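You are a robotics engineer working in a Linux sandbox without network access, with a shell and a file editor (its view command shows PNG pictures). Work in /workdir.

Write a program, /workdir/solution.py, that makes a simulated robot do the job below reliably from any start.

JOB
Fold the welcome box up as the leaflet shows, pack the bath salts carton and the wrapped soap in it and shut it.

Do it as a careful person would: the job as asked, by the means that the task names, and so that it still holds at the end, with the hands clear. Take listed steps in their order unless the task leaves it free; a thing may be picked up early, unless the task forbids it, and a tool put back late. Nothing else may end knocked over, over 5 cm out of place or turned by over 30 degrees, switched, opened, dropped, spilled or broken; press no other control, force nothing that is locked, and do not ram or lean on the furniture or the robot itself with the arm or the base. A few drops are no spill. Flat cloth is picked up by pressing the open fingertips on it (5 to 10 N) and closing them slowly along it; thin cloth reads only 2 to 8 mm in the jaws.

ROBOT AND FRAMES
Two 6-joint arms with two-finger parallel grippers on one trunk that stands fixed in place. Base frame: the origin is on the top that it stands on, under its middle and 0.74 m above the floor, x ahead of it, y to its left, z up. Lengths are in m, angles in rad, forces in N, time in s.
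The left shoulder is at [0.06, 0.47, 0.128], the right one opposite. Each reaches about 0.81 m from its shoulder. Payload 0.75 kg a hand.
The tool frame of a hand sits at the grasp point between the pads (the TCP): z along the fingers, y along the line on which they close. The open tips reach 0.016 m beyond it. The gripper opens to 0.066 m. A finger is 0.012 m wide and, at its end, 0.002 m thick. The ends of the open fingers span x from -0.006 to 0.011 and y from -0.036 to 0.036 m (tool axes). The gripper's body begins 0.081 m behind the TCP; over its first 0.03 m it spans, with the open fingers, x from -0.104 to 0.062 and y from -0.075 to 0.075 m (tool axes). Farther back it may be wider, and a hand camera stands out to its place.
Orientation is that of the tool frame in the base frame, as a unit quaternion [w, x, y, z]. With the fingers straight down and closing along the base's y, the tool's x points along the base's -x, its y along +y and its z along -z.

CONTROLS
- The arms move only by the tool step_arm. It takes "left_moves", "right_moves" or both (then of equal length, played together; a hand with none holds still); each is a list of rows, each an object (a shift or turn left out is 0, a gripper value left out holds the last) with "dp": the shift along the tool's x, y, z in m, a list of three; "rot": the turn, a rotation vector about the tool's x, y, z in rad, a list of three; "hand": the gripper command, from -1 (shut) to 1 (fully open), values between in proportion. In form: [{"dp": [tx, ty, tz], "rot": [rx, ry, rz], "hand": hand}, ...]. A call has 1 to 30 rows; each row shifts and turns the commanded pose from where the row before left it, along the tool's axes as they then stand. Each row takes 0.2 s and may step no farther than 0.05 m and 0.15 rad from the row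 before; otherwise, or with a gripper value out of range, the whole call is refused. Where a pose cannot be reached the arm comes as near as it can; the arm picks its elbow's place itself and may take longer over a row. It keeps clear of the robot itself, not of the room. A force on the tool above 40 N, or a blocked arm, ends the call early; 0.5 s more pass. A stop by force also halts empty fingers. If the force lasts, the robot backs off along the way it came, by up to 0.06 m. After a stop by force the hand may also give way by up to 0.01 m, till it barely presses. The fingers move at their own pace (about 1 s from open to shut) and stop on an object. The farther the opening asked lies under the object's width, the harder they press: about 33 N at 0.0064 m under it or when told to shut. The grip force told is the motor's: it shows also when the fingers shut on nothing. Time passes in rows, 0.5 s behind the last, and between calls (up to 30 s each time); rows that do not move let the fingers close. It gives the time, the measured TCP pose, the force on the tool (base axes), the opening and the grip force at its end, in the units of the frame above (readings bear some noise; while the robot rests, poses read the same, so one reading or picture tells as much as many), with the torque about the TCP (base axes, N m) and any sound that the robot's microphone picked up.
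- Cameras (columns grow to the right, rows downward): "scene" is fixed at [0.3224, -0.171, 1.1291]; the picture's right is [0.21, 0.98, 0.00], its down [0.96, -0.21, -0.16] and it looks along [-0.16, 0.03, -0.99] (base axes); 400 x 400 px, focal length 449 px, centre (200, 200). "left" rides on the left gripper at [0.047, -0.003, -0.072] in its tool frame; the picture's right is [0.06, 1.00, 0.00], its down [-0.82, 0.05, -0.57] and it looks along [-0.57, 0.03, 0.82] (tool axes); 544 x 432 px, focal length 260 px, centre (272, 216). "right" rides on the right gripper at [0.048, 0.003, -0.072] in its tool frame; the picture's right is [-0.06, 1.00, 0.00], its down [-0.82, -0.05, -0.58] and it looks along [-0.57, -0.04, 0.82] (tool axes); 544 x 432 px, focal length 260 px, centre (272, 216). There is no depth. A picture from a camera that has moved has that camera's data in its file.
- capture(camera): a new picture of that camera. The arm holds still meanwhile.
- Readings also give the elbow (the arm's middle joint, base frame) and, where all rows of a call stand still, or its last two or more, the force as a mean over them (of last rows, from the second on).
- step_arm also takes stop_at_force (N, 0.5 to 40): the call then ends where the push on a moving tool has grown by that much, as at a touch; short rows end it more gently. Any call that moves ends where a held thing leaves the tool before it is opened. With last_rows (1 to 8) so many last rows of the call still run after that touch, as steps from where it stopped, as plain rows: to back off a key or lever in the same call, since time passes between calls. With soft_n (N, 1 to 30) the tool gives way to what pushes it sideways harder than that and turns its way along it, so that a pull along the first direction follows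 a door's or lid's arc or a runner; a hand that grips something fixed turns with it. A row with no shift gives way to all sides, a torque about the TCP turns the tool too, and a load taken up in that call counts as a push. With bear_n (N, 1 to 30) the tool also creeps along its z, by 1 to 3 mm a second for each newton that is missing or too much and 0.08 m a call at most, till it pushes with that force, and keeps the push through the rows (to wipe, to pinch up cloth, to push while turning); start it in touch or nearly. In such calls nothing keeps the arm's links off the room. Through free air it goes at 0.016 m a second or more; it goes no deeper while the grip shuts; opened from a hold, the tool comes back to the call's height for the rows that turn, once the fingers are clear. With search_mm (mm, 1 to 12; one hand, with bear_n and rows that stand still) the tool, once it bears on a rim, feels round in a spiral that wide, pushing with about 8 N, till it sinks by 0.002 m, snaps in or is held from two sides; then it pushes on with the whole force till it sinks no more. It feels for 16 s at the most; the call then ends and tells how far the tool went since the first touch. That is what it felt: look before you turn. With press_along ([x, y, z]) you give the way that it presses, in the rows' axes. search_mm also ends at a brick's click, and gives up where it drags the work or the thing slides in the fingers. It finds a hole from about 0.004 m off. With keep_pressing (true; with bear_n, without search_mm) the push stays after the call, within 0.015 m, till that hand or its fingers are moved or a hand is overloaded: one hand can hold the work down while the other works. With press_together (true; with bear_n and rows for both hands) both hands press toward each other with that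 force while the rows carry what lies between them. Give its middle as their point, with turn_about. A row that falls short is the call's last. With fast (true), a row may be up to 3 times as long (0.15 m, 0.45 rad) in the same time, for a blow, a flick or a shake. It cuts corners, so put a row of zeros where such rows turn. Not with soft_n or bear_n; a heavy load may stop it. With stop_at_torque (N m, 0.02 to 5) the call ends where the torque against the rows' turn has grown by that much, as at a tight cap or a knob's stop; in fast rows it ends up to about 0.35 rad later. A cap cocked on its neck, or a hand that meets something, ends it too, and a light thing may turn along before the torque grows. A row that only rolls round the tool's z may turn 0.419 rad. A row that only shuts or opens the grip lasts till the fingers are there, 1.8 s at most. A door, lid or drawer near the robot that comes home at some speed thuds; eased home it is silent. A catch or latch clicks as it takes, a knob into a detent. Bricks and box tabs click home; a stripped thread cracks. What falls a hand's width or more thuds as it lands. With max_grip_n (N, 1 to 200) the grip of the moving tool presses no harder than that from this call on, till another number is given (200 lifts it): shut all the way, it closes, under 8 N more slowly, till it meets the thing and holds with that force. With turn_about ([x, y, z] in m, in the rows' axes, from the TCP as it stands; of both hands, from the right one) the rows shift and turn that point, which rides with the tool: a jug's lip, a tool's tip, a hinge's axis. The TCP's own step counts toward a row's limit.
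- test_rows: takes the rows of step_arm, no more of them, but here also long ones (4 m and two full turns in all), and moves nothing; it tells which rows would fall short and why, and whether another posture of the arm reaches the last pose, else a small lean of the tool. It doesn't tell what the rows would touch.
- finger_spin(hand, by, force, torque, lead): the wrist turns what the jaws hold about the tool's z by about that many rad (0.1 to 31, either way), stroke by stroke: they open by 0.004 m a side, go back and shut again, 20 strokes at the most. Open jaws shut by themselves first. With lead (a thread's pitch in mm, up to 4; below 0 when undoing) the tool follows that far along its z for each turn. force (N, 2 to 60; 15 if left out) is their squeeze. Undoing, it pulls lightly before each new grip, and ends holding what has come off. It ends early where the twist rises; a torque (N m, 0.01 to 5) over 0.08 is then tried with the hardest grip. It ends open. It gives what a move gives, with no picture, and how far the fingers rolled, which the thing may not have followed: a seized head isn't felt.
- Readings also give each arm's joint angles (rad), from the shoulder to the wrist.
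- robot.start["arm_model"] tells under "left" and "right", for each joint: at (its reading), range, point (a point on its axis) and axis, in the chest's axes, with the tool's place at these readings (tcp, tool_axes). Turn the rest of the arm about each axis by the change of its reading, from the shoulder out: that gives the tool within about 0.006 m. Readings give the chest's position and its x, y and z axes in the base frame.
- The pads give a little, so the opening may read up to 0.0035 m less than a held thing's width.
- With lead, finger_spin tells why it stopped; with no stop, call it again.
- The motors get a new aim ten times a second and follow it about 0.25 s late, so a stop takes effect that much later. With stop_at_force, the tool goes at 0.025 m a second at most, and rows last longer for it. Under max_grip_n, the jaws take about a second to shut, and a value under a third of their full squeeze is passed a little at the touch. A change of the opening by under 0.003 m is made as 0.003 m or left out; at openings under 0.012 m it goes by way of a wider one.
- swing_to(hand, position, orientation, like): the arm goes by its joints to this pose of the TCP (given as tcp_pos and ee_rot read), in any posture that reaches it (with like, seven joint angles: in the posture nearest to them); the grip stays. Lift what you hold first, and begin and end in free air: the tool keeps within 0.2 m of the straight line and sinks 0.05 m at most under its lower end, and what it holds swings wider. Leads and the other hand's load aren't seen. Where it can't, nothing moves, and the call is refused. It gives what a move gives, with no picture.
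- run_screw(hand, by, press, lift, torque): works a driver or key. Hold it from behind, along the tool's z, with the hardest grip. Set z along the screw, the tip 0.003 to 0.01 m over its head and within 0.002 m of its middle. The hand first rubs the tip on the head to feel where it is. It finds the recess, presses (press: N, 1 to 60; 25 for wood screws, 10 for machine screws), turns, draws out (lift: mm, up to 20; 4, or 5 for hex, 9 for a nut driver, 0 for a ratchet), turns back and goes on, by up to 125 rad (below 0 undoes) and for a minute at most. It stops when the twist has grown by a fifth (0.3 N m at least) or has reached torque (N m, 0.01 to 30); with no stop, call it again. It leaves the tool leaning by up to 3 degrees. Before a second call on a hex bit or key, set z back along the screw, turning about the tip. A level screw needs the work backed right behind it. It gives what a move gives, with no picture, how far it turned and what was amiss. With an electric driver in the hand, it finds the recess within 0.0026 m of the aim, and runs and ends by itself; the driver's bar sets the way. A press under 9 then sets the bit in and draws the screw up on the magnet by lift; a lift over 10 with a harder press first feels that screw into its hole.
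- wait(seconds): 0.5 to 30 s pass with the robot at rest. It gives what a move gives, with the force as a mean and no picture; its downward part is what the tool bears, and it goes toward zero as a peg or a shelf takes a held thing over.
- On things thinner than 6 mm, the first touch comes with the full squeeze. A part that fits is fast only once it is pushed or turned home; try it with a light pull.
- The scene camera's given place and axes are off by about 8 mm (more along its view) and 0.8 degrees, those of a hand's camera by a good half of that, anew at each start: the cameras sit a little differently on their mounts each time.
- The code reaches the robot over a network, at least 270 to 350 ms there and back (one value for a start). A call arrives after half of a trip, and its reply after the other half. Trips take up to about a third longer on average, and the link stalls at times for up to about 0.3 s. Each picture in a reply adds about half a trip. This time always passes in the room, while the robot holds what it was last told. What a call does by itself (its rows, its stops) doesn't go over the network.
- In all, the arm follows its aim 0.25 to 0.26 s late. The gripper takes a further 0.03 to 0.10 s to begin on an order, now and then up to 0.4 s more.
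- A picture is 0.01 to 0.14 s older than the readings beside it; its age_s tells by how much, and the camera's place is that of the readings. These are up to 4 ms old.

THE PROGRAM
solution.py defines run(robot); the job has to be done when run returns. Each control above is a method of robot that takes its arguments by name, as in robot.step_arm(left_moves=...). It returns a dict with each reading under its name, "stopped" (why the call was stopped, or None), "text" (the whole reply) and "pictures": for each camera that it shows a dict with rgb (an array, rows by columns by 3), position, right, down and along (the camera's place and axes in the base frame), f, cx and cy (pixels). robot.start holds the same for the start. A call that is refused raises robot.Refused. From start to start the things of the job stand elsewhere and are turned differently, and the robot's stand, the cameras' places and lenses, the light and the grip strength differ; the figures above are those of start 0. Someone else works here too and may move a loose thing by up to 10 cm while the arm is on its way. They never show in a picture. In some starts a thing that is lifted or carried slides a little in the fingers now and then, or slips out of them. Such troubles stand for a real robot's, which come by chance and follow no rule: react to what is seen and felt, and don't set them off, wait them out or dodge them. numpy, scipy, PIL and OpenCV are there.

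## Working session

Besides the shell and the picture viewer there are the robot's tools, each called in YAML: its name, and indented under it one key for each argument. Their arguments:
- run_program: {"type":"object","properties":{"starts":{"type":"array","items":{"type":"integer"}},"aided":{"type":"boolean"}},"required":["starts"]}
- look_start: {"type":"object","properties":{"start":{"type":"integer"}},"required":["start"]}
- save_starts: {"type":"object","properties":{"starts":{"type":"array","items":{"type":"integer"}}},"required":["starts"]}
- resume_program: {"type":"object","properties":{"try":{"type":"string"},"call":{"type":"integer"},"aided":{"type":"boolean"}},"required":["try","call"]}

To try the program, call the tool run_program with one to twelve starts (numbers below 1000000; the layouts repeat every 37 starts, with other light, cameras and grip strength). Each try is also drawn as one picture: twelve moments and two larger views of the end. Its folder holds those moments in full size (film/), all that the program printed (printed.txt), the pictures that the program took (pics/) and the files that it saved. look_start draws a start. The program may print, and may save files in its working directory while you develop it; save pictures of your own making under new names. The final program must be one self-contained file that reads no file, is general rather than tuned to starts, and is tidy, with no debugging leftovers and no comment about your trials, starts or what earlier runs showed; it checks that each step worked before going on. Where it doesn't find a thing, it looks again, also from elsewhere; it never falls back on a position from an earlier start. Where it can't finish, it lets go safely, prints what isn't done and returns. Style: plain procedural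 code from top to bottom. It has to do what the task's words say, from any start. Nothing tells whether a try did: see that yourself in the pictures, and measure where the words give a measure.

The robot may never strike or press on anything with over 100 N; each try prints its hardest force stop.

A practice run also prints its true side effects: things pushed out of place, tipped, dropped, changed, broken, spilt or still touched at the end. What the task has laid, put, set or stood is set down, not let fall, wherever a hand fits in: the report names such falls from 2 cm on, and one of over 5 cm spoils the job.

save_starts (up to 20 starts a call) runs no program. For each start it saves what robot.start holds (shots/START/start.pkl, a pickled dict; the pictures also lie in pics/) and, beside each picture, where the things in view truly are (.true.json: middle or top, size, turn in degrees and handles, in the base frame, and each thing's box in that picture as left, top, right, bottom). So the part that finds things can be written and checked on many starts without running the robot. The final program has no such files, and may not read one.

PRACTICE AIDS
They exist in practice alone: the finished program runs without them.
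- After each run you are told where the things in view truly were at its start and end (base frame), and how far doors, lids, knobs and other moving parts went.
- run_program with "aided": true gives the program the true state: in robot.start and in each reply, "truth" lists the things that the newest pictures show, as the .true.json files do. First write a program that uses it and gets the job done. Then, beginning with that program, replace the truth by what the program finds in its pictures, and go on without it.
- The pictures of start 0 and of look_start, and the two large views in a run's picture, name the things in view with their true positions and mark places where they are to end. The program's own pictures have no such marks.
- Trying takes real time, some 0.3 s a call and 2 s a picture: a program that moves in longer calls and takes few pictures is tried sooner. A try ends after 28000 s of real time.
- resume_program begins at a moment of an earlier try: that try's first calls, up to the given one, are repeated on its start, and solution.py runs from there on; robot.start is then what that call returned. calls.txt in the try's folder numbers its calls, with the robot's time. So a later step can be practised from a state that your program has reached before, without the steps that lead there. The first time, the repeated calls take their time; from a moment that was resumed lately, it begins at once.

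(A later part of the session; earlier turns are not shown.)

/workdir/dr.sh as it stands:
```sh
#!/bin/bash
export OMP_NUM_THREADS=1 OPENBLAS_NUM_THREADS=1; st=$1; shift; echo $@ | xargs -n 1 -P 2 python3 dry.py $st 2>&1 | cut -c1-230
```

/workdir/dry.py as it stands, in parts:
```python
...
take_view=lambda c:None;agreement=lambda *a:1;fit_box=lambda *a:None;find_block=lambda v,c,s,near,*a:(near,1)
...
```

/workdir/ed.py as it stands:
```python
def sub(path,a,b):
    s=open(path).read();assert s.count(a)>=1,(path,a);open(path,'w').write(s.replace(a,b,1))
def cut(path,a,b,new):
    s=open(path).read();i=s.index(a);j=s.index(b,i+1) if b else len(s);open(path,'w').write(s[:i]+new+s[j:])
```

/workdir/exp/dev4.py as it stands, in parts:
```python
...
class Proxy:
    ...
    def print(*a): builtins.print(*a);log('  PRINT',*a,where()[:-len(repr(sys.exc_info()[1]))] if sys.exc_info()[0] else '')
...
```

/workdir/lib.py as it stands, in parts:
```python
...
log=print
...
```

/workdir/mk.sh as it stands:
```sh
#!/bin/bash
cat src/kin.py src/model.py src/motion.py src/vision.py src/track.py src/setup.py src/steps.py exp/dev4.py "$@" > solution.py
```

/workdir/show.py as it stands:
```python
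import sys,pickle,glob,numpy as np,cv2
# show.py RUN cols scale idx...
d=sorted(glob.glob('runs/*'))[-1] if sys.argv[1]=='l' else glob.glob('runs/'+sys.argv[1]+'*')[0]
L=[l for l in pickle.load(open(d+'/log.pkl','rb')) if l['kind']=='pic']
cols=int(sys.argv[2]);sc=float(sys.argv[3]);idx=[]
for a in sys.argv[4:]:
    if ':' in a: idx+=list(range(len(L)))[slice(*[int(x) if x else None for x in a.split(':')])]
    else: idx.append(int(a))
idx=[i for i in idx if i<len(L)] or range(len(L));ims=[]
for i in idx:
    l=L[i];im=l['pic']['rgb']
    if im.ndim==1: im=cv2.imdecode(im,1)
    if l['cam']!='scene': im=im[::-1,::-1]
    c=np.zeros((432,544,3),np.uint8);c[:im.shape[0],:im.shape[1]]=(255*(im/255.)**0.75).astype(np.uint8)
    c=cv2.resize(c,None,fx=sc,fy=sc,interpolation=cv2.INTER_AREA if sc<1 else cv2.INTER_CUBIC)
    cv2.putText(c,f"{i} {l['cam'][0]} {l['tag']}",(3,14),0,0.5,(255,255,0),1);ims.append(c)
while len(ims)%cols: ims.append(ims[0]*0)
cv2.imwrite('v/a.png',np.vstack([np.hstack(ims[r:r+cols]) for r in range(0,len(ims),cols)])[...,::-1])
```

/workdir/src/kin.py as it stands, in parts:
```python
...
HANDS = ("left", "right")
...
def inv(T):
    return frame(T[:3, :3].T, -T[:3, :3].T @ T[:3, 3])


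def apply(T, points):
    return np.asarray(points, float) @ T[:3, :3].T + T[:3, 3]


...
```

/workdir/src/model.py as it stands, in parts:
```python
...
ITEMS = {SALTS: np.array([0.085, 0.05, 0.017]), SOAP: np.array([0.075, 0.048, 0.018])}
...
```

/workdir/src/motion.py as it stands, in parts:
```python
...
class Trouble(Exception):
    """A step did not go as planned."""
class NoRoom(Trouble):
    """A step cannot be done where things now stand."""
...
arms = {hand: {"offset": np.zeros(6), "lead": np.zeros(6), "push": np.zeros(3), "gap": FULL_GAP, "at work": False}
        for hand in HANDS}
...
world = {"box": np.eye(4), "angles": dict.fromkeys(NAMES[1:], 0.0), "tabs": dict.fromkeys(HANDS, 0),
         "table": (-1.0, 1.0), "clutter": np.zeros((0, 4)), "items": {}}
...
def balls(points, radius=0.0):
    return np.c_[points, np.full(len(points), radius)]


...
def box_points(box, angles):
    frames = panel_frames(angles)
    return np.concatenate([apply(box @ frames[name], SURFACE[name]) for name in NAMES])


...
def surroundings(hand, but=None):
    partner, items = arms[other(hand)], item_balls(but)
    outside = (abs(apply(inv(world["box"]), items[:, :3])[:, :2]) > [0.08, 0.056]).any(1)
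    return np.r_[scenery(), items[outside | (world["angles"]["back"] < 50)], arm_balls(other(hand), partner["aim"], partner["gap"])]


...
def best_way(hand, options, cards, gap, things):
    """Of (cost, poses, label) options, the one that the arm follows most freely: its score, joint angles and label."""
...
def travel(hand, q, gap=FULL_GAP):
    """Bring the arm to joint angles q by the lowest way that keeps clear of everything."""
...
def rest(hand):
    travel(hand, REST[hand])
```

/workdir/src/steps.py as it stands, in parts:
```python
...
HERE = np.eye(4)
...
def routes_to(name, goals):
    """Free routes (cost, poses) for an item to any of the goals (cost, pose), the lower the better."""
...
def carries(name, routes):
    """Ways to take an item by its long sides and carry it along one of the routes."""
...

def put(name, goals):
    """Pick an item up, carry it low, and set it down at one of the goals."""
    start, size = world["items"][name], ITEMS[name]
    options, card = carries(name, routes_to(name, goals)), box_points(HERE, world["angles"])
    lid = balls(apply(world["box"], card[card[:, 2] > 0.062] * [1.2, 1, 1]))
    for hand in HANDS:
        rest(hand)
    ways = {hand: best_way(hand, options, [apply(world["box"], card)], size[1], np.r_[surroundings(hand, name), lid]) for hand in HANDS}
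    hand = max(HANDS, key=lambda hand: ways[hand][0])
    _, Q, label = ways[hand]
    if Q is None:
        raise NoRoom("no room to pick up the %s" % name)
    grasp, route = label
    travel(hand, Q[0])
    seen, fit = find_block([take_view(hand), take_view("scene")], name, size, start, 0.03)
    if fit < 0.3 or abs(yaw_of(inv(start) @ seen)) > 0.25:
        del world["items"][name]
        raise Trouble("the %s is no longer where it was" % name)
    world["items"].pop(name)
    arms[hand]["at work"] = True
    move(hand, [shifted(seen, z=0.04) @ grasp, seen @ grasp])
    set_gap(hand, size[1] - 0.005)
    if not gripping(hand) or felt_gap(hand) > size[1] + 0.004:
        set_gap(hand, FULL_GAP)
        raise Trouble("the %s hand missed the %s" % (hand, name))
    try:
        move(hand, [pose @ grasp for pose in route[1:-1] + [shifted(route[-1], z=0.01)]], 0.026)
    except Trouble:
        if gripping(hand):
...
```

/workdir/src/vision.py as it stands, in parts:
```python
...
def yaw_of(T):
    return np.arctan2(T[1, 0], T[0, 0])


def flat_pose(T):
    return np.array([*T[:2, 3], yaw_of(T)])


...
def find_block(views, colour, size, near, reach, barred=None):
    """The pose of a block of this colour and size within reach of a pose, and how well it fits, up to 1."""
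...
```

```bash
cd /workdir && cat lib.py | head -40; cat > it.py <<'E'
exec(open('lib.py').read())
# it.py RUNGLOB: truth vs believed item places at each picture during pack/set-aside steps
for d in sorted(glob.glob('runs/'+sys.argv[1]+'*')):
    L=pickle.load(open(d+'/log.pkl','rb'));last=None;k=0
    for l in L:
        if l['kind']=='step': OFF=l['OFF']
        if l['kind']!='pic': continue
        k+=1
        if 'packed' not in l['tag']: continue
        name=l['tag'][:-7];t=[t for t in l['truth'] if t['name']==name];w=l['world']['items'].get(name)
        print(d[5:],k-1,l['n'],l['cam'],name[:4],'true',(apply(OFF,t[0]['centre'])[:2]*1e3).round() if t else None,round(t[0]['yaw']) if t else '','bel',None if w is None else (flat_pose(w)*[1e3,1e3,57.3]).round())
E
python3 it.py 071_start147 | grep wrap; python3 it.py 071_start146 | grep wrap
```

```text
from data import *
import time,sys
for f in ['src/kin.py','src/model.py','src/motion.py','src/vision.py','src/track.py','src/setup.py','src/steps.py','exp/dev4.py']:
    try: exec(compile(open(f).read(),f,'exec'))
    except FileNotFoundError: pass
log=print
def pics(run): return [l for l in pickle.load(open(glob.glob('runs/'+run)[0]+'/log.pkl','rb')) if l['kind']=='pic']
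def restore(l,cal=None):
    cal=cal or l
    for h in HANDS:
        arms[h].update(l['arms'][h]);arms[h]['offset']=cal['arms'][h]['offset'];arms[h]['lens']=cal['arms'][h]['lens']
        bases[h]=cal['bases'][h] if 'bases' in cal else frame(p=SHOULDER[h])
    mounts.update(cal['mounts']);link['reply']=l['r'];world.update(pickle.loads(pickle.dumps(l['world'])))
    v=make_view(l['cam'],dict(l['pic'],rgb=cv2.imdecode(l['pic']['rgb'],1)));v['truth']={t['name'].replace('welcome box ',''):t for t in l['truth'] or []};return v
071_start147 102 557 left wrap true [217. 327.] -46 bel [220. 324.  86.]
071_start147 103 558 scene wrap true [217. 327.] -46 bel [220. 324.  86.]
071_start147 104 563 left wrap true [217. 327.] -46 bel None
071_start147 105 564 right wrap true [217. 327.] -46 bel None
071_start147 106 565 scene wrap true [217. 327.] -46 bel None
071_start147 113 585 left wrap true [217. 327.] -46 bel [221. 324. -89.]
071_start147 114 586 scene wrap true [217. 327.] -46 bel [221. 324. -89.]
071_start147 115 590 left wrap true [217. 327.] -46 bel None
071_start147 116 591 right wrap true [217. 327.] -46 bel None
071_start147 117 592 scene wrap true [217. 327.] -46 bel None
071_start147 124 612 left wrap true [217. 327.] -46 bel [218. 326. -49.]
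071_start147 125 613 scene wrap true [217. 327.] -46 bel [218. 326. -49.]
071_start147 126 626 left wrap true [179. -51.] 177 bel [181. -53. 177.]
071_start147 127 627 right wrap true [179. -51.] 177 bel [181. -53. 177.]
071_start147 128 628 scene wrap true [179. -51.] 177 bel [181. -53. 177.]
071_start146 113 595 left wrap true [316. 223.] -84 bel [314. 215. -69.]
071_start146 114 596 scene wrap true [316. 223.] -84 bel [314. 215. -69.]
071_start146 115 601 left wrap true [316. 223.] -84 bel None
071_start146 116 602 right wrap true [316. 223.] -84 bel None
071_start146 117 603 scene wrap true [316. 223.] -84 bel None
071_start146 124 623 left wrap true [316. 223.] -84 bel [318. 224. -79.]
071_start146 125 624 scene wrap true [316. 223.] -84 bel [318. 224. -79.]
071_start146 126 637 left wrap true [197. -34.] -179 bel [ 196.  -36. -179.]
071_start146 127 638 right wrap true [197. -34.] -179 bel [ 196.  -36. -179.]
071_start146 128 639 scene wrap true [197. -34.] -179 bel [ 196.  -36. -179.]
```

```bash
cd /workdir && python3 show.py 071_start147 3 0.6 102 104 106 110 111 112; grep -n "def search" -A16 src/vision.py; grep -n "def item_map" -A14 src/vision.py;  grep -n "def colours" -A32 src/vision.py
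```

```text
144:def search(score, centre, half, step, rounds):
145-    """The best of a grid of values round a centre, and of ever finer grids round that."""
146-    best, half, step = np.array([centre, half, step], float)
147-    for _ in range(rounds):
148-        axes = [c + s * np.arange(-round(h / s), round(h / s) + 1) for c, h, s in zip(best, half, step)]
149-        grid = np.stack(np.meshgrid(*axes), -1).reshape(-1, len(best))
150-        scores = np.concatenate([score(part) for part in np.array_split(grid, len(grid) // 1000 + 1)])
151-        best, half, step = grid[scores.argmax()], np.minimum(half, step), step / 2
152-    return best, scores.max()
153-
154-
155-# ---------------------------------------------------------------- finding things on the table
156-
157-def on_blank(points):
158-    return np.any([inside(panel["outline"], points) for panel in PANELS.values()], 0)
159-
160-
214:def item_map(view, colour):
215-    """For each pixel: whether it shows this colour or the ground, and whether neither robot nor raised card hides it."""
216-    clear, masks = view["clear"].copy(), colours(view)
217-    for name, F in panel_frames(world["angles"]).items():
218-        corners = apply(world["box"] @ F, np.pad(PANELS[name]["outline"], ((0, 0), (0, 1))))
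219-        if corners[:, 2].max() > 0.02:
220-            cv2.fillPoly(clear, [project(view, np.maximum(corners, (-np.inf, -np.inf, 0.02))).astype(np.int32)], 0)
221-    return np.dstack([(masks[colour] - np.maximum(masks["wood"], masks["card"])) * clear, clear])
222-
223-
224-def find_block(views, colour, size, near, reach, barred=None):
225-    """The pose of a block of this colour and size within reach of a pose, and how well it fits, up to 1."""
226-    rim = np.array([(u, v) for u in np.linspace(-1, 1, 5) for v in np.linspace(-1, 1, 4) if 1 in (abs(u), abs(v))])
227-    rings = np.array([(*spot, z) for offset in (-0.007, -0.002, 0.002, 0.007) for z in (-size[2] / 2, size[2] / 2)
228-                      for spot in rim * (size[:2] / 2 + offset)])
98:def colours(view):
99-    """Which pixels show what, judged by their tint and brightness against the wooden top."""
100-    if "colours" not in view:
101-        r, g, b = np.log(blur(view["rgb"], 0.7) + 2).transpose(2, 0, 1)
102-        tone = np.dstack([r - g, g - b, g])
103-        if view["camera"] not in wood_tones:
104-            pixels = project(view, plane(MIDDLE, 0.45, 0.008))
105-            seen = sample(tone, pixels)[sample(view["clear"], pixels) > 0.99]
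106-            wood_tones[view["camera"]] = np.median(seen[seen[:, 0] > np.percentile(seen[:, 0], 95) - 0.12], 0)
107-        red, yellow, light = (tone - wood_tones[view["camera"]]).transpose(2, 0, 1)
108-        masks = {"anything": 1,
109-                 "wood": (red - 0.45 * yellow > -0.05) & (abs(yellow) < 0.25),
110-                 "card": (abs(red + 0.21) < 0.1) & (abs(yellow + 0.22) < 0.16) & (light > 0.45),
111-                 "paper": (red < -0.12) & (yellow < 0) & (light > 0.5),
112-                 SALTS: (red - 0.45 * yellow > -0.06) & (yellow < -0.42) & (light > -1.2),
113-                 SOAP: (yellow - 2 * red > 0.7) & (red < -0.2) & (light > -1.5)}
114-        view["colours"] = {name: mask * view["clear"] for name, mask in masks.items()}
115-    return view["colours"]
116-
117-
118-def share(views, colour, points):
119-    """How much of the views that see each point show this colour there."""
120-    pixels = [project(view, points) for view in views]
121-    seen = sum(sample(view["clear"], at) for view, at in zip(views, pixels))
122-    return sum(sample(colours(view)[colour], at) for view, at in zip(views, pixels)) / np.maximum(seen, 1)
123-
124-
125-def on_table(x, y, yaw):
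126-    return frame(rz(yaw), (x, y, 0))
127-
128-
129-def yaw_of(T):
130-    return np.arctan2(T[1, 0], T[0, 0])
```

View /workdir/v/a.png

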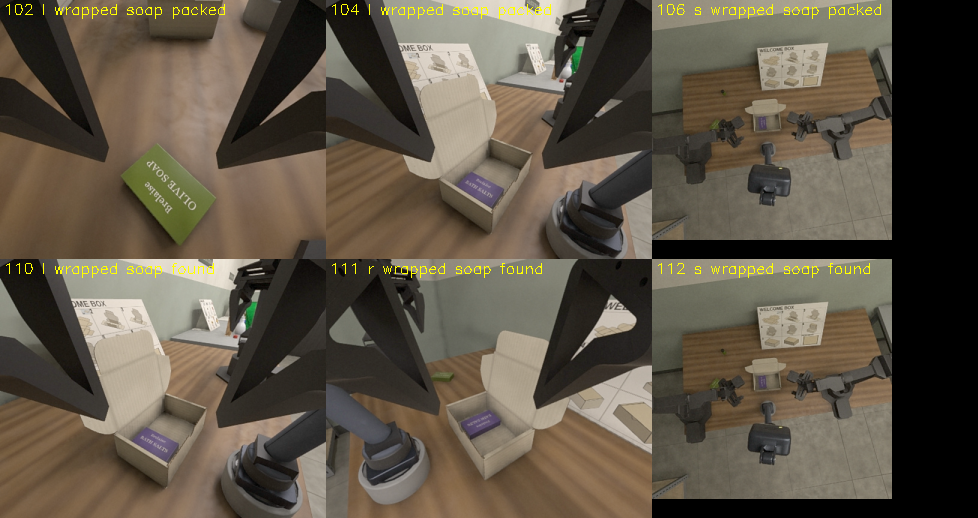

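```bash
cd /workdir && python3 - <<'E'
from ed import *
sub('src/steps.py','''def put(name, goals):
    """Pick an item up, carry it low, and set it down at one of the goals."""
    start, size = world["items"][name], ITEMS[name]
    options, card = carries(name, routes_to(name, goals)), box_points(HERE, world["angles"])
    lid = balls(apply(world["box"], card[card[:, 2] > 0.062] * [1.2, 1, 1]))
    for hand in HANDS:
        rest(hand)
    ways = {hand: best_way(hand, options, [apply(world["box"], card)], size[1], np.r_[surroundings(hand, name), lid]) for hand in HANDS}
    hand = max(HANDS, key=lambda hand: ways[hand][0])
    _, Q, label = ways[hand]
    if Q is None:
        raise NoRoom("no room to pick up the %s" % name)
    grasp, route = label
    travel(hand, Q[0])
    seen, fit = find_block([take_view(hand), take_view("scene")], name, size, start, 0.03)
    if fit < 0.3 or abs(yaw_of(inv(start) @ seen)) > 0.25:
        del world["items"][name]
        raise Trouble("the %s is no longer where it was" % name)
    world["items"].pop(name)
    arms[hand]["at work"] = True
''','''def reach_for(name, goals):
    """Bring a hand over an item that it can carry to one of the goals; gives the hand, the item's pose, the grasp and the route."""
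    size, card = ITEMS[name], box_points(HERE, world["angles"])
    lid = balls(apply(world["box"], card[card[:, 2] > 0.062] * [1.2, 1, 1]))
    for _ in range(2):
        start, options = world["items"][name], carries(name, routes_to(name, goals))
        for hand in HANDS:
            rest(hand)
        ways = {hand: best_way(hand, options, [apply(world["box"], card)], size[1], np.r_[surroundings(hand, name), lid])
                for hand in HANDS}
        hand = max(HANDS, key=lambda hand: ways[hand][0])
        _, Q, label = ways[hand]
        if Q is None:
            raise NoRoom("no room to pick up the %s" % name)
        travel(hand, Q[0])
        world["items"][name], fit = find_block([take_view(hand), take_view("scene")], name, size, start, 0.03)
        if fit < 0.3:
            break
        if abs(yaw_of(inv(start) @ world["items"][name])) < 0.25:
            return hand, world["items"].pop(name), *label
    del world["items"][name]
    raise Trouble("the %s is no longer where it was" % name)


def put(name, goals):
    """Pick an item up, carry it low, and set it down at one of the goals."""
    (hand, seen, grasp, route), size = reach_for(name, goals), ITEMS[name]
    arms[hand]["at work"] = True
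''')
E
./mk.sh; ./dr.sh - 0 2 | cut -c1-150; python3 -c "
for s in range(152,190): print(s,s%37,end='; ')"
```

```text
0 RF(37,-3,121) RF FB C(26,0,90) SF fe be fe be S S P P w w T q q L | 1014s cpu 9
2 RF[b 32,22] RF[w 24,32] RF(-8,-19,-58) RF FB(7,-16,-118) FB C(19,0,-90) SF fe be fe be S S P P w w T q q L | 1250s cpu 20
152 4; 153 5; 154 6; 155 7; 156 8; 157 9; 158 10; 159 11; 160 12; 161 13; 162 14; 163 15; 164 16; 165 17; 166 18; 167 19; 168 20; 169 21; 170 22; 171 23; 172 24; 173 25; 174 26; 175 27; 176 28; 177 29; 178 30; 179 31; 180 32; 181 33; 182 34; 183 35; 184 36; 185 0; 186 1; 187 2; 188 3; 189 4; 
```

```bash
cd /workdir && ls runs | grep -E "^0(67|68|69|70|71)" | python3 -c "
import sys,collections
c=collections.Counter(int(l.split('start')[1])%37 for l in sys.stdin);print([k for k in range(37) if not c[k]],dict(c))"; cat sm.sh
```

```text
[11, 12, 18, 21, 22, 24, 26, 31, 32] {3: 2, 4: 2, 5: 1, 7: 2, 9: 2, 13: 2, 30: 3, 33: 4, 29: 1, 6: 1, 8: 2, 14: 1, 19: 3, 25: 1, 10: 1, 15: 3, 16: 1, 17: 2, 20: 1, 23: 1, 27: 1, 28: 1, 34: 2, 35: 1, 36: 1, 0: 1, 1: 1, 2: 1}
#!/bin/bash
# sm.sh RUN : one line of steps per start + troubles
for d in runs/$1*; do echo "== ${d:5} $(grep -o '#[0-9]* [a-z +-]* t=' $d/log.txt | sed -E 's/#[0-9]* //;s/ t=//;s/ (left|right)$//;s/front wall up/RF/;s/back wall up/FB/;s/box between the arms/C/;s/front square/FS/;s/front ear/fe/;s/back ear/be/;s/side wall/S/;s/bath salts carton (p|f).*/\1B/;s/wrapped soap (p|f).*/\1W/;s/wing crease/w/;s/wing/q/;s/lid shut/L/' | tr '\n' ' ') $(grep -o 't=[0-9]*' $d/log.txt | tail -1)"; grep -E "PRINT|Error|Trouble|REFUSED|  ! |stopped$" $d/log.txt | grep -vE "held thing left the tool; the c|click, click" | cut -c1-150 | head -${2:-8}; done
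```

run_program:
  starts: [159,160,166,169,170,172,174,179,180,178,165,187]
  aided: true

```text
start 159: the program ran to its end; ended at 376 s after 226 calls; force stops 0; side effects: none; picture: runs/074_start159/film.png
truly, at the start (base frame, m): welcome box middle [0.079, -0.207, 0.001], turned -118.0 degrees; bath salts carton middle [0.186, 0.243, 0.009], turned -24.0 degrees; welcome box inside top [0.082, -0.209, 0.002], turned -118.0 degrees; wrapped soap middle [0.348, 0.073, 0.009], turned 5.0 degrees; welcome box tuck flap middle [0.298, -0.324, 0.001], turned to -0.0 degrees (shut 90.0, open 0.0); leaflet middle [0.522, -0.223, 0.133], turned -86.0 degrees; welcome box lid middle [0.227, -0.286, 0.001], turned to -0.0 degrees (shut 90.0, open 0.0); welcome box right lid wing middle [0.182, -0.374, 0.001], turned to 0.0 degrees (shut 90.0, open 0.0); welcome box left lid wing middle [0.275, -0.2, 0.001], turned to 0.0 degrees (shut 90.0, open 0.0); guest shampoo miniature middle [0.44, 0.25, 0.028], turned 171.0 degrees; welcome box back wall middle [0.153, -0.247, 0.001], turned to -0.0 degrees (shut 90.0, open 0.0); welcome box right back ear middle [0.101, -0.341, 0.001], turned to 0.0 degrees (shut 90.0, open 0.0); welcome box left back ear middle [0.203, -0.151, 0.001], turned to 0.0 degrees (shut 90.0, open 0.0); welcome box right outer wall middle [0.025, -0.308, 0.001], turned to -0.0 degrees (shut 90.0, open 0.0); welcome box left outer wall middle [0.133, -0.106, 0.001], turned to -0.0 degrees (shut 90.0, open 0.0); welcome box right wall top middle [0.01, -0.335, 0.001], turned to 0.0 degrees (shut 90.0, open 0.0)
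truly, at the end (base frame, m): welcome box middle [-0.041, -0.137, 0.077], turned -146.0 degrees; bath salts carton middle [0.247, 0.302, 0.009], turned -21.0 degrees; welcome box inside top [-0.042, -0.135, 0.073], turned -146.0 degrees; wrapped soap middle [0.38, 0.34, 0.009], turned 9.0 degrees; welcome box left front ear middle [0.057, -0.089, 0.146], turned to 1.2 degrees (shut 90.0, open 0.0); welcome box front wall middle [-0.033, -0.149, 0.147], turned to -67.1 degrees (shut 90.0, open 0.0); welcome box left wall top middle [0.079, -0.055, 0.076], turned to -0.0 degrees (shut 90.0, open 0.0); welcome box left outer wall middle [0.053, -0.072, 0.077], turned to 1.0 degrees (shut 90.0, open 0.0); welcome box left inner wall middle [0.104, -0.038, 0.076], turned to -0.0 degrees (shut 90.0, open 0.0); welcome box tuck flap middle [0.045, -0.263, 0.002], turned to 1.2 degrees (shut 90.0, open 0.0); guest shampoo miniature middle [0.44, 0.25, 0.028], turned 171.0 degrees; welcome box left lid wing middle [0.083, -0.142, 0.002], turned to 1.3 degrees (shut 90.0, open 0.0); welcome box right front ear middle [-0.12, -0.213, 0.148], turned to 7.1 degrees (shut 90.0, open 0.0); leaflet middle [0.522, -0.223, 0.133], turned -86.0 degrees; welcome box lid middle [0.0, -0.197, 0.001], turned to 30.7 degrees (shut 90.0, open 0.0); welcome box left back ear middle [0.043, -0.069, 0.016], turned to -1.4 degrees (shut 90.0, open 0.0)
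truly, parts that move: welcome box tuck flap turns from 90 (shut) to 0 (open) degrees: -0 at the start, -0 to 3.6 on the way, 1.2 at the end; welcome box lid turns from 90 (shut) to 0 (open) degrees: -0 at the start, -11.2 to 60.7 on the way, 30.7 at the end; welcome box right lid wing turns from 90 (shut) to 0 (open) degrees: 0 at the start, 0 to 18.4 on the way, 5.9 at the end; welcome box left lid wing turns from 90 (shut) to 0 (open) degrees: 0 at the start, -4.1 to 1.3 on the way, 1.3 at the end; welcome box back wall turns from 90 (shut) to 0 (open) degrees: -0 at the start, -0.6 to 144.6 on the way, 92.8 at the end; welcome box right back ear turns from 90 (shut) to 0 (open) degrees: 0 at the start, -8.7 to 22 on the way, -1.6 at the end; welcome box left back ear turns from 90 (shut) to 0 (open) degrees: 0 at the start, -1.4 to 0.6 on the way, -1.4 at the end; welcome box right outer wall turns from 90 (shut) to 0 (open) degrees: -0 at the start, -58 to 0.6 on the way, -22.2 at the end

start 160: the program ran to its end; ended at 1149 s after 718 calls; force stops 0; side effects: none; picture: runs/074_start160/film.png
truly, at the start (base frame, m): welcome box middle [0.215, 0.034, 0.001], turned 98.0 degrees; bath salts carton middle [0.115, -0.314, 0.009], turned -32.0 degrees; welcome box inside top [0.212, 0.034, 0.002], turned 98.0 degrees; wrapped soap middle [0.015, -0.176, 0.009], turned -127.0 degrees; welcome box left inner wall middle [0.24, -0.14, 0.001], turned to 0.0 degrees (shut 90.0, open 0.0); welcome box left wall top middle [0.236, -0.11, 0.001], turned to 0.0 degrees (shut 90.0, open 0.0); welcome box right inner wall middle [0.191, 0.208, 0.001], turned to 0.0 degrees (shut 90.0, open 0.0); welcome box right front ear middle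 [0.283, 0.153, 0.001], turned to -0.0 degrees (shut 90.0, open 0.0); welcome box left outer wall middle [0.231, -0.079, 0.001], turned to -0.0 degrees (shut 90.0, open 0.0); welcome box left front ear middle [0.313, -0.061, 0.001], turned to -0.0 degrees (shut 90.0, open 0.0); welcome box right wall top middle [0.195, 0.178, 0.001], turned to 0.0 degrees (shut 90.0, open 0.0); welcome box left back ear middle [0.148, -0.084, 0.001], turned to 0.0 degrees (shut 90.0, open 0.0); welcome box right outer wall middle [0.2, 0.148, 0.001], turned to -0.0 degrees (shut 90.0, open 0.0)
truly, at the end (base frame, m): welcome box right wall top middle [0.25, 0.065, 0.058], turned to 87.9 degrees (shut 90.0, open 0.0); welcome box left wall top middle [0.255, -0.103, 0.058], turned to 88.2 degrees (shut 90.0, open 0.0); welcome box right lid wing middle [0.251, 0.056, 0.035], turned to 96.6 degrees (shut 90.0, open 0.0); welcome box right outer wall middle [0.25, 0.067, 0.03], turned to 89.6 degrees (shut 90.0, open 0.0); welcome box left lid wing middle [0.256, -0.093, 0.035], turned to 98.5 degrees (shut 90.0, open 0.0); welcome box right inner wall middle [0.25, 0.062, 0.03], turned to 92.0 degrees (shut 90.0, open 0.0); welcome box left outer wall middle [0.255, -0.105, 0.03], turned to 89.5 degrees (shut 90.0, open 0.0); welcome box left inner wall middle [0.255, -0.1, 0.03], turned to 91.3 degrees (shut 90.0, open 0.0); welcome box lid middle [0.253, -0.019, 0.056], turned to 91.0 degrees (shut 90.0, open 0.0); welcome box front wall middle [0.309, -0.017, 0.029], turned to 89.3 degrees (shut 90.0, open 0.0)
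truly, parts that move: welcome box left inner wall turns from 90 (shut) to 0 (open) degrees: 0 at the start, 0 to 104.8 on the way, 91.3 at the end; welcome box left wall top turns from 90 (shut) to 0 (open) degrees: 0 at the start, -0.1 to 102.8 on the way, 88.2 at the end; welcome box right inner wall turns from 90 (shut) to 0 (open) degrees: 0 at the start, -0.1 to 104.3 on the way, 92 at the end; welcome box right front ear turns from 90 (shut) to 0 (open) degrees: -0 at the start, -22.4 to 146.6 on the way, 89.5 at the end; welcome box left outer wall turns from 90 (shut) to 0 (open) degrees: -0 at the start, -0.1 to 90.4 on the way, 89.5 at the end; welcome box left front ear turns from 90 (shut) to 0 (open) degrees: -0 at the start, -22.4 to 147.3 on the way, 89.5 at the end; welcome box right wall top turns from 90 (shut) to 0 (open) degrees: 0 at the start, 0 to 98.5 on the way, 87.9 at the end; welcome box left back ear turns from 90 (shut) to 0 (open) degrees: 0 at the start, -0.2 to 148.9 on the way, 89.5 at the end

start 166: the program ran to its end; ended at 298 s after 181 calls; force stops 0; side effects: none; picture: runs/074_start166/film.png
truly, at the start (base frame, m): welcome box middle [0.071, -0.152, 0.001], turned -96.0 degrees; bath salts carton middle [0.16, 0.084, 0.009], turned 109.0 degrees; welcome box inside top [0.075, -0.152, 0.002], turned -96.0 degrees; wrapped soap middle [0.387, 0.046, 0.009], turned 29.0 degrees; welcome box left lid wing middle [0.25, -0.07, 0.001], turned to 0.0 degrees (shut 90.0, open 0.0); welcome box left back ear middle [0.164, -0.052, 0.001], turned to 0.0 degrees (shut 90.0, open 0.0); welcome box lid middle [0.238, -0.168, 0.001], turned to -0.0 degrees (shut 90.0, open 0.0); welcome box tuck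 flap middle [0.318, -0.176, 0.001], turned to -0.0 degrees (shut 90.0, open 0.0); welcome box back wall middle [0.155, -0.16, 0.001], turned to -0.0 degrees (shut 90.0, open 0.0); welcome box left wall top middle [0.085, -0.007, 0.001], turned to 0.0 degrees (shut 90.0, open 0.0); welcome box left inner wall middle [0.088, 0.023, 0.001], turned to 0.0 degrees (shut 90.0, open 0.0); welcome box left outer wall middle [0.082, -0.038, 0.001], turned to -0.0 degrees (shut 90.0, open 0.0); welcome box right lid wing middle [0.23, -0.266, 0.001], turned to 0.0 degrees (shut 90.0, open 0.0); leaflet middle [0.523, -0.247, 0.133], turned -89.0 degrees; welcome box right back ear middle [0.143, -0.267, 0.001], turned to 0.0 degrees (shut 90.0, open 0.0); welcome box left front ear middle [-0.001, -0.036, 0.001], turned to -0.0 degrees (shut 90.0, open 0.0)
truly, at the end (base frame, m): welcome box middle [-0.007, -0.217, 0.001], turned -94.0 degrees; bath salts carton middle [0.01, 0.205, 0.009], turned 110.0 degrees; welcome box inside top [-0.003, -0.217, 0.002], turned -94.0 degrees; wrapped soap middle [0.325, 0.228, 0.009], turned 30.0 degrees; welcome box left inner wall middle [0.006, -0.041, 0.001], turned to -0.1 degrees (shut 90.0, open 0.0); welcome box left wall top middle [0.004, -0.072, 0.001], turned to -0.1 degrees (shut 90.0, open 0.0); welcome box left back ear middle [0.084, -0.115, 0.001], turned to 0.8 degrees (shut 90.0, open 0.0); welcome box left outer wall middle [0.002, -0.102, 0.001], turned to 0.1 degrees (shut 90.0, open 0.0); welcome box left lid wing middle [0.17, -0.13, 0.001], turned to 0.3 degrees (shut 90.0, open 0.0); welcome box right inner wall middle [-0.019, -0.392, 0.001], turned to 0.0 degrees (shut 90.0, open 0.0); welcome box left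 front ear middle [-0.082, -0.103, 0.001], turned to 0.2 degrees (shut 90.0, open 0.0); welcome box right wall top middle [-0.017, -0.361, 0.001], turned to -0.0 degrees (shut 90.0, open 0.0); welcome box right front ear middle [-0.097, -0.318, 0.001], turned to -0.0 degrees (shut 90.0, open 0.0); welcome box back wall middle [0.078, -0.223, 0.001], turned to -0.0 degrees (shut 90.0, open 0.0); welcome box right outer wall middle [-0.015, -0.331, 0.001], turned to 0.2 degrees (shut 90.0, open 0.0); welcome box lid middle [0.161, -0.228, 0.001], turned to 0.0 degrees (shut 90.0, open 0.0)
truly, parts that move: welcome box left lid wing turns from 90 (shut) to 0 (open) degrees: 0 at the start, 0 to 0.3 on the way, 0.3 at the end; welcome box left back ear turns from 90 (shut) to 0 (open) degrees: 0 at the start, 0 to 0.8 on the way, 0.8 at the end; welcome box lid turns from 90 (shut) to 0 (open) degrees: -0 at the start, -0 to -0 on the way, 0 at the end; welcome box tuck flap turns from 90 (shut) to 0 (open) degrees: -0 at the start, -0 to -0 on the way, 0 at the end; welcome box back wall turns from 90 (shut) to 0 (open) degrees: -0 at the start, -0 to -0 on the way, -0 at the end; welcome box left wall top turns from 90 (shut) to 0 (open) degrees: 0 at the start, -0.1 to 0 on the way, -0.1 at the end; welcome box left inner wall turns from 90 (shut) to 0 (open) degrees: 0 at the start, -0.1 to 0 on the way, -0.1 at the end; welcome box left outer wall turns from 90 (shut) to 0 (open) degrees: -0 at the start, -0 to 0.2 on the way, 0.1 at the end
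front wall up: no place to take hold of the front wall
front wall up: no place to take hold of the front wall
front wall up: no place to take hold of the front wall
front wall up: no place to take hold of the front wall
front wall up: no place to take hold of the front wall
front wall up: no place to take hold of the front wall
front wall up: no place to take hold of the front wall
front wall up: no place to take hold of the front wall

start 169: the program ran to its end; ended at 340 s after 197 calls; force stops 0; side effects: hk gift front is still touched; picture: runs/074_start169/film.png
truly, at the start (base frame, m): welcome box middle [0.067, -0.164, 0.001], turned -119.0 degrees; bath salts carton middle [0.151, 0.249, 0.009], turned 121.0 degrees; welcome box inside top [0.071, -0.166, 0.002], turned -119.0 degrees; wrapped soap middle [0.327, 0.15, 0.009], turned -42.0 degrees; leaflet middle [0.528, -0.262, 0.133], turned -91.0 degrees; welcome box tuck flap middle [0.285, -0.284, 0.001], turned to -0.0 degrees (shut 90.0, open 0.0); welcome box left lid wing middle [0.264, -0.16, 0.001], turned to 0.0 degrees (shut 90.0, open 0.0); welcome box lid middle [0.214, -0.245, 0.001], turned to -0.0 degrees (shut 90.0, open 0.0); guest shampoo miniature middle [0.44, 0.25, 0.028], turned 171.0 degrees; welcome box left back ear middle [0.192, -0.11, 0.001], turned to 0.0 degrees (shut 90.0, open 0.0); welcome box left inner wall middle [0.152, -0.01, 0.001], turned to 0.0 degrees (shut 90.0, open 0.0); welcome box back wall middle [0.141, -0.205, 0.001], turned to -0.0 degrees (shut 90.0, open 0.0); welcome box left outer wall middle [0.123, -0.064, 0.001], turned to -0.0 degrees (shut 90.0, open 0.0); welcome box right back ear middle [0.088, -0.299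, 0.001], turned to 0.0 degrees (shut 90.0, open 0.0); welcome box left front ear middle [0.047, -0.03, 0.001], turned to -0.0 degrees (shut 90.0, open 0.0); welcome box right outer wall middle [0.012, -0.265, 0.001], turned to -0.0 degrees (shut 90.0, open 0.0)
truly, at the end (base frame, m): welcome box middle [-0.045, -0.102, 0.058], turned -151.0 degrees; bath salts carton middle [0.209, 0.306, 0.009], turned 117.0 degrees; welcome box inside top [-0.044, -0.103, 0.054], turned -151.0 degrees; wrapped soap middle [0.328, 0.237, 0.009], turned -41.0 degrees; welcome box tuck flap middle [0.04, -0.258, 0.067], turned to 1.2 degrees (shut 90.0, open 0.0); welcome box left lid wing middle [0.095, -0.151, 0.026], turned to -7.3 degrees (shut 90.0, open 0.0); welcome box left front ear middle [0.036, -0.025, 0.122], turned to 1.1 degrees (shut 90.0, open 0.0); welcome box lid middle [0.007, -0.196, 0.027], turned to 29.5 degrees (shut 90.0, open 0.0); guest shampoo miniature middle [0.44, 0.25, 0.028], turned 171.0 degrees; welcome box left wall top middle [0.083, -0.033, 0.058], turned to 0.0 degrees (shut 90.0, open 0.0); welcome box left inner wall middle [0.11, -0.018, 0.058], turned to -0.0 degrees (shut 90.0, open 0.0); welcome box left outer wall middle [0.056, -0.047, 0.058], turned to 0.7 degrees (shut 90.0, open 0.0); leaflet middle [0.528, -0.262, 0.133], turned -91.0 degrees; welcome box front wall middle [-0.059, -0.076, 0.122], turned to -69.5 degrees (shut 90.0, open 0.0); welcome box left back ear middle [0.064, -0.076, 0.001], turned to 0.0 degrees (shut 90.0, open 0.0); welcome box right lid wing middle [-0.08, -0.244, 0.03], turned to 6.3 degrees (shut 90.0, open 0.0)
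truly, parts that move: welcome box tuck flap turns from 90 (shut) to 0 (open) degrees: -0 at the start, -0 to 2.7 on the way, 1.2 at the end; welcome box left lid wing turns from 90 (shut) to 0 (open) degrees: 0 at the start, -30.7 to 0.6 on the way, -7.3 at the end; welcome box lid turns from 90 (shut) to 0 (open) degrees: -0 at the start, -10.4 to 61.2 on the way, 29.5 at the end; welcome box left back ear turns from 90 (shut) to 0 (open) degrees: 0 at the start, -0.3 to 0.3 on the way, 0 at the end; welcome box left inner wall turns from 90 (shut) to 0 (open) degrees: 0 at the start, -0.1 to 0 on the way, -0 at the end; welcome box back wall turns from 90 (shut) to 0 (open) degrees: -0 at the start, -0.4 to 144.4 on the way, 86.6 at the end; welcome box left outer wall turns from 90 (shut) to 0 (open) degrees: -0 at the start, -0 to 1.2 on the way, 0.7 at the end; welcome box right back ear turns from 90 (shut) to 0 (open) degrees: 0 at the start, -7.5 to 21.5 on the way, -1.6 at the end

start 170: the program ran to its end; ended at 366 s after 227 calls; force stops 0; side effects: none; picture: runs/074_start170/film.png
truly, at the start (base frame, m): welcome box middle [0.115, -0.241, 0.001], turned -124.0 degrees; bath salts carton middle [0.392, 0.039, 0.009], turned 99.0 degrees; welcome box inside top [0.118, -0.243, 0.002], turned -124.0 degrees; wrapped soap middle [-0.004, 0.192, 0.009], turned -33.0 degrees; guest shampoo miniature middle [0.44, 0.25, 0.028], turned 171.0 degrees; welcome box tuck flap middle [0.321, -0.379, 0.001], turned to -0.0 degrees (shut 90.0, open 0.0); welcome box lid middle [0.254, -0.335, 0.001], turned to -0.0 degrees (shut 90.0, open 0.0); leaflet middle [0.498, -0.269, 0.133], turned -85.0 degrees; welcome box right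 lid wing middle [0.201, -0.418, 0.001], turned to 0.0 degrees (shut 90.0, open 0.0); welcome box left lid wing middle [0.311, -0.254, 0.001], turned to 0.0 degrees (shut 90.0, open 0.0); welcome box back wall middle [0.185, -0.288, 0.001], turned to -0.0 degrees (shut 90.0, open 0.0); welcome box right back ear middle [0.124, -0.377, 0.001], turned to 0.0 degrees (shut 90.0, open 0.0); welcome box left back ear middle [0.244, -0.198, 0.001], turned to 0.0 degrees (shut 90.0, open 0.0); welcome box right outer wall middle [0.051, -0.336, 0.001], turned to -0.0 degrees (shut 90.0, open 0.0); welcome box left outer wall middle [0.179, -0.146, 0.001], turned to -0.0 degrees (shut 90.0, open 0.0); welcome box right inner wall middle [0.017, -0.387, 0.001], turned to 0.0 degrees (shut 90.0, open 0.0)
truly, at the end (base frame, m): welcome box middle [0.115, -0.241, 0.001], turned -124.0 degrees; bath salts carton middle [0.363, 0.218, 0.009], turned 98.0 degrees; welcome box inside top [0.118, -0.243, 0.002], turned -124.0 degrees; wrapped soap middle [-0.004, 0.192, 0.009], turned -33.0 degrees; welcome box right front ear middle [-0.014, -0.284, 0.001], turned to -0.0 degrees (shut 90.0, open 0.0); welcome box left front ear middle [0.106, -0.105, 0.001], turned to -0.0 degrees (shut 90.0, open 0.0); welcome box right wall top middle [0.034, -0.362, 0.001], turned to 0.0 degrees (shut 90.0, open 0.0); welcome box right inner wall middle [0.017, -0.387, 0.001], turned to 0.0 degrees (shut 90.0, open 0.0); welcome box right outer wall middle [0.051, -0.336, 0.001], turned to -0.0 degrees (shut 90.0, open 0.0); welcome box left wall top middle [0.196, -0.12, 0.001], turned to 0.0 degrees (shut 90.0, open 0.0); welcome box left inner wall middle [0.213, -0.095, 0.001], turned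 to 0.0 degrees (shut 90.0, open 0.0); welcome box left outer wall middle [0.179, -0.146, 0.001], turned to -0.0 degrees (shut 90.0, open 0.0); welcome box front wall middle [0.045, -0.194, 0.001], turned to 0.0 degrees (shut 90.0, open 0.0); welcome box right back ear middle [0.124, -0.377, 0.001], turned to 0.0 degrees (shut 90.0, open 0.0); welcome box left back ear middle [0.244, -0.198, 0.001], turned to 0.0 degrees (shut 90.0, open 0.0); welcome box back wall middle [0.185, -0.288, 0.001], turned to -0.0 degrees (shut 90.0, open 0.0)
truly, parts that move: welcome box tuck flap turns from 90 (shut) to 0 (open) degrees: -0 at the start, -0 to -0 on the way, -0 at the end; welcome box lid turns from 90 (shut) to 0 (open) degrees: -0 at the start, -0 to -0 on the way, -0 at the end; welcome box right lid wing turns from 90 (shut) to 0 (open) degrees: 0 at the start, 0 to 0 on the way, 0 at the end; welcome box left lid wing turns from 90 (shut) to 0 (open) degrees: 0 at the start, 0 to 0 on the way, 0 at the end; welcome box back wall turns from 90 (shut) to 0 (open) degrees: -0 at the start, -0 to -0 on the way, -0 at the end; welcome box right back ear turns from 90 (shut) to 0 (open) degrees: 0 at the start, 0 to 0 on the way, 0 at the end; welcome box left back ear turns from 90 (shut) to 0 (open) degrees: 0 at the start, 0 to 0 on the way, 0 at the end; welcome box right outer wall turns from 90 (shut) to 0 (open) degrees: -0 at the start, -0 to -0 on the way, -0 at the end
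front wall up: out of reach would meet
front wall up: out of reach would meet
front wall up: out of reach would meet
front wall up: out of reach would meet
front wall up: out of reach would meet
front wall up: out of reach would meet
front wall up: out of reach would meet
front wall up: out of reach would meet
front wall up: out of reach would meet
front wall up: out of reach would meet
front wall up: out of reach would meet

start 172: the program ran to its end; ended at 440 s after 257 calls; force stops 1, the hardest at 40 N; side effects: none; picture: runs/074_start172/film.png
truly, at the start (base frame, m): welcome box middle [0.15, -0.158, 0.001], turned -89.0 degrees; bath salts carton middle [0.289, 0.102, 0.009], turned -157.0 degrees; welcome box inside top [0.154, -0.158, 0.002], turned -89.0 degrees; wrapped soap middle [0.342, 0.009, 0.009], turned -14.0 degrees; welcome box left lid wing middle [0.317, -0.055, 0.001], turned to 0.0 degrees (shut 90.0, open 0.0); welcome box left back ear middle [0.23, -0.048, 0.001], turned to 0.0 degrees (shut 90.0, open 0.0); welcome box left wall top middle [0.147, -0.012, 0.001], turned to -0.0 degrees (shut 90.0, open 0.0); welcome box left inner wall middle [0.146, 0.018, 0.001], turned to -0.0 degrees (shut 90.0, open 0.0); welcome box left outer wall middle [0.147, -0.043, 0.001], turned to -0.0 degrees (shut 90.0, open 0.0); welcome box lid middle [0.318, -0.153, 0.001], turned to 0.0 degrees (shut 90.0, open 0.0); welcome box back wall middle [0.235, -0.156, 0.001], turned to -0.0 degrees (shut 90.0, open 0.0); welcome box right lid wing middle [0.322, -0.252, 0.001], turned to 0.0 degrees (shut 90.0, open 0.0); leaflet middle [0.52, -0.183, 0.133], turned -91.0 degrees; welcome box tuck flap middle [0.398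, -0.151, 0.001], turned to -0.0 degrees (shut 90.0, open 0.0); welcome box right back ear middle [0.236, -0.264, 0.001], turned to 0.0 degrees (shut 90.0, open 0.0); welcome box left front ear middle [0.065, -0.052, 0.001], turned to -0.0 degrees (shut 90.0, open 0.0)
truly, at the end (base frame, m): welcome box middle [0.034, -0.104, 0.059], turned -102.0 degrees; bath salts carton middle [0.319, 0.225, 0.009], turned -155.0 degrees; welcome box inside top [0.036, -0.104, 0.055], turned -102.0 degrees; wrapped soap middle [0.251, 0.311, 0.009], turned -11.0 degrees; welcome box right front ear middle [-0.01, -0.204, 0.14], turned to 0.9 degrees (shut 90.0, open 0.0); welcome box front wall middle [0.012, -0.098, 0.139], turned to -15.7 degrees (shut 90.0, open 0.0); welcome box right lid wing middle [0.133, -0.227, 0.012], turned to 7.0 degrees (shut 90.0, open 0.0); welcome box tuck flap middle [0.231, -0.147, 0.016], turned to 0.9 degrees (shut 90.0, open 0.0); welcome box right outer wall middle [-0.002, -0.21, 0.058], turned to -25.9 degrees (shut 90.0, open 0.0); welcome box lid middle [0.153, -0.13, 0.008], turned to 5.3 degrees (shut 90.0, open 0.0); welcome box right wall top middle [-0.021, -0.235, 0.056], turned to -1.0 degrees (shut 90.0, open 0.0); welcome box left front ear middle [0.036, 0.007, 0.137], turned to 1.1 degrees (shut 90.0, open 0.0); welcome box left inner wall middle [0.072, 0.068, 0.057], turned to 0.0 degrees (shut 90.0, open 0.0); welcome box right back ear middle [0.047, -0.218, 0.007], turned to 5.8 degrees (shut 90.0, open 0.0); guest shampoo miniature middle [0.44, 0.25, 0.028], turned 171.0 degrees; welcome box right inner wall middle [-0.04, -0.258, 0.054], turned to -1.1 degrees (shut 90.0, open 0.0)
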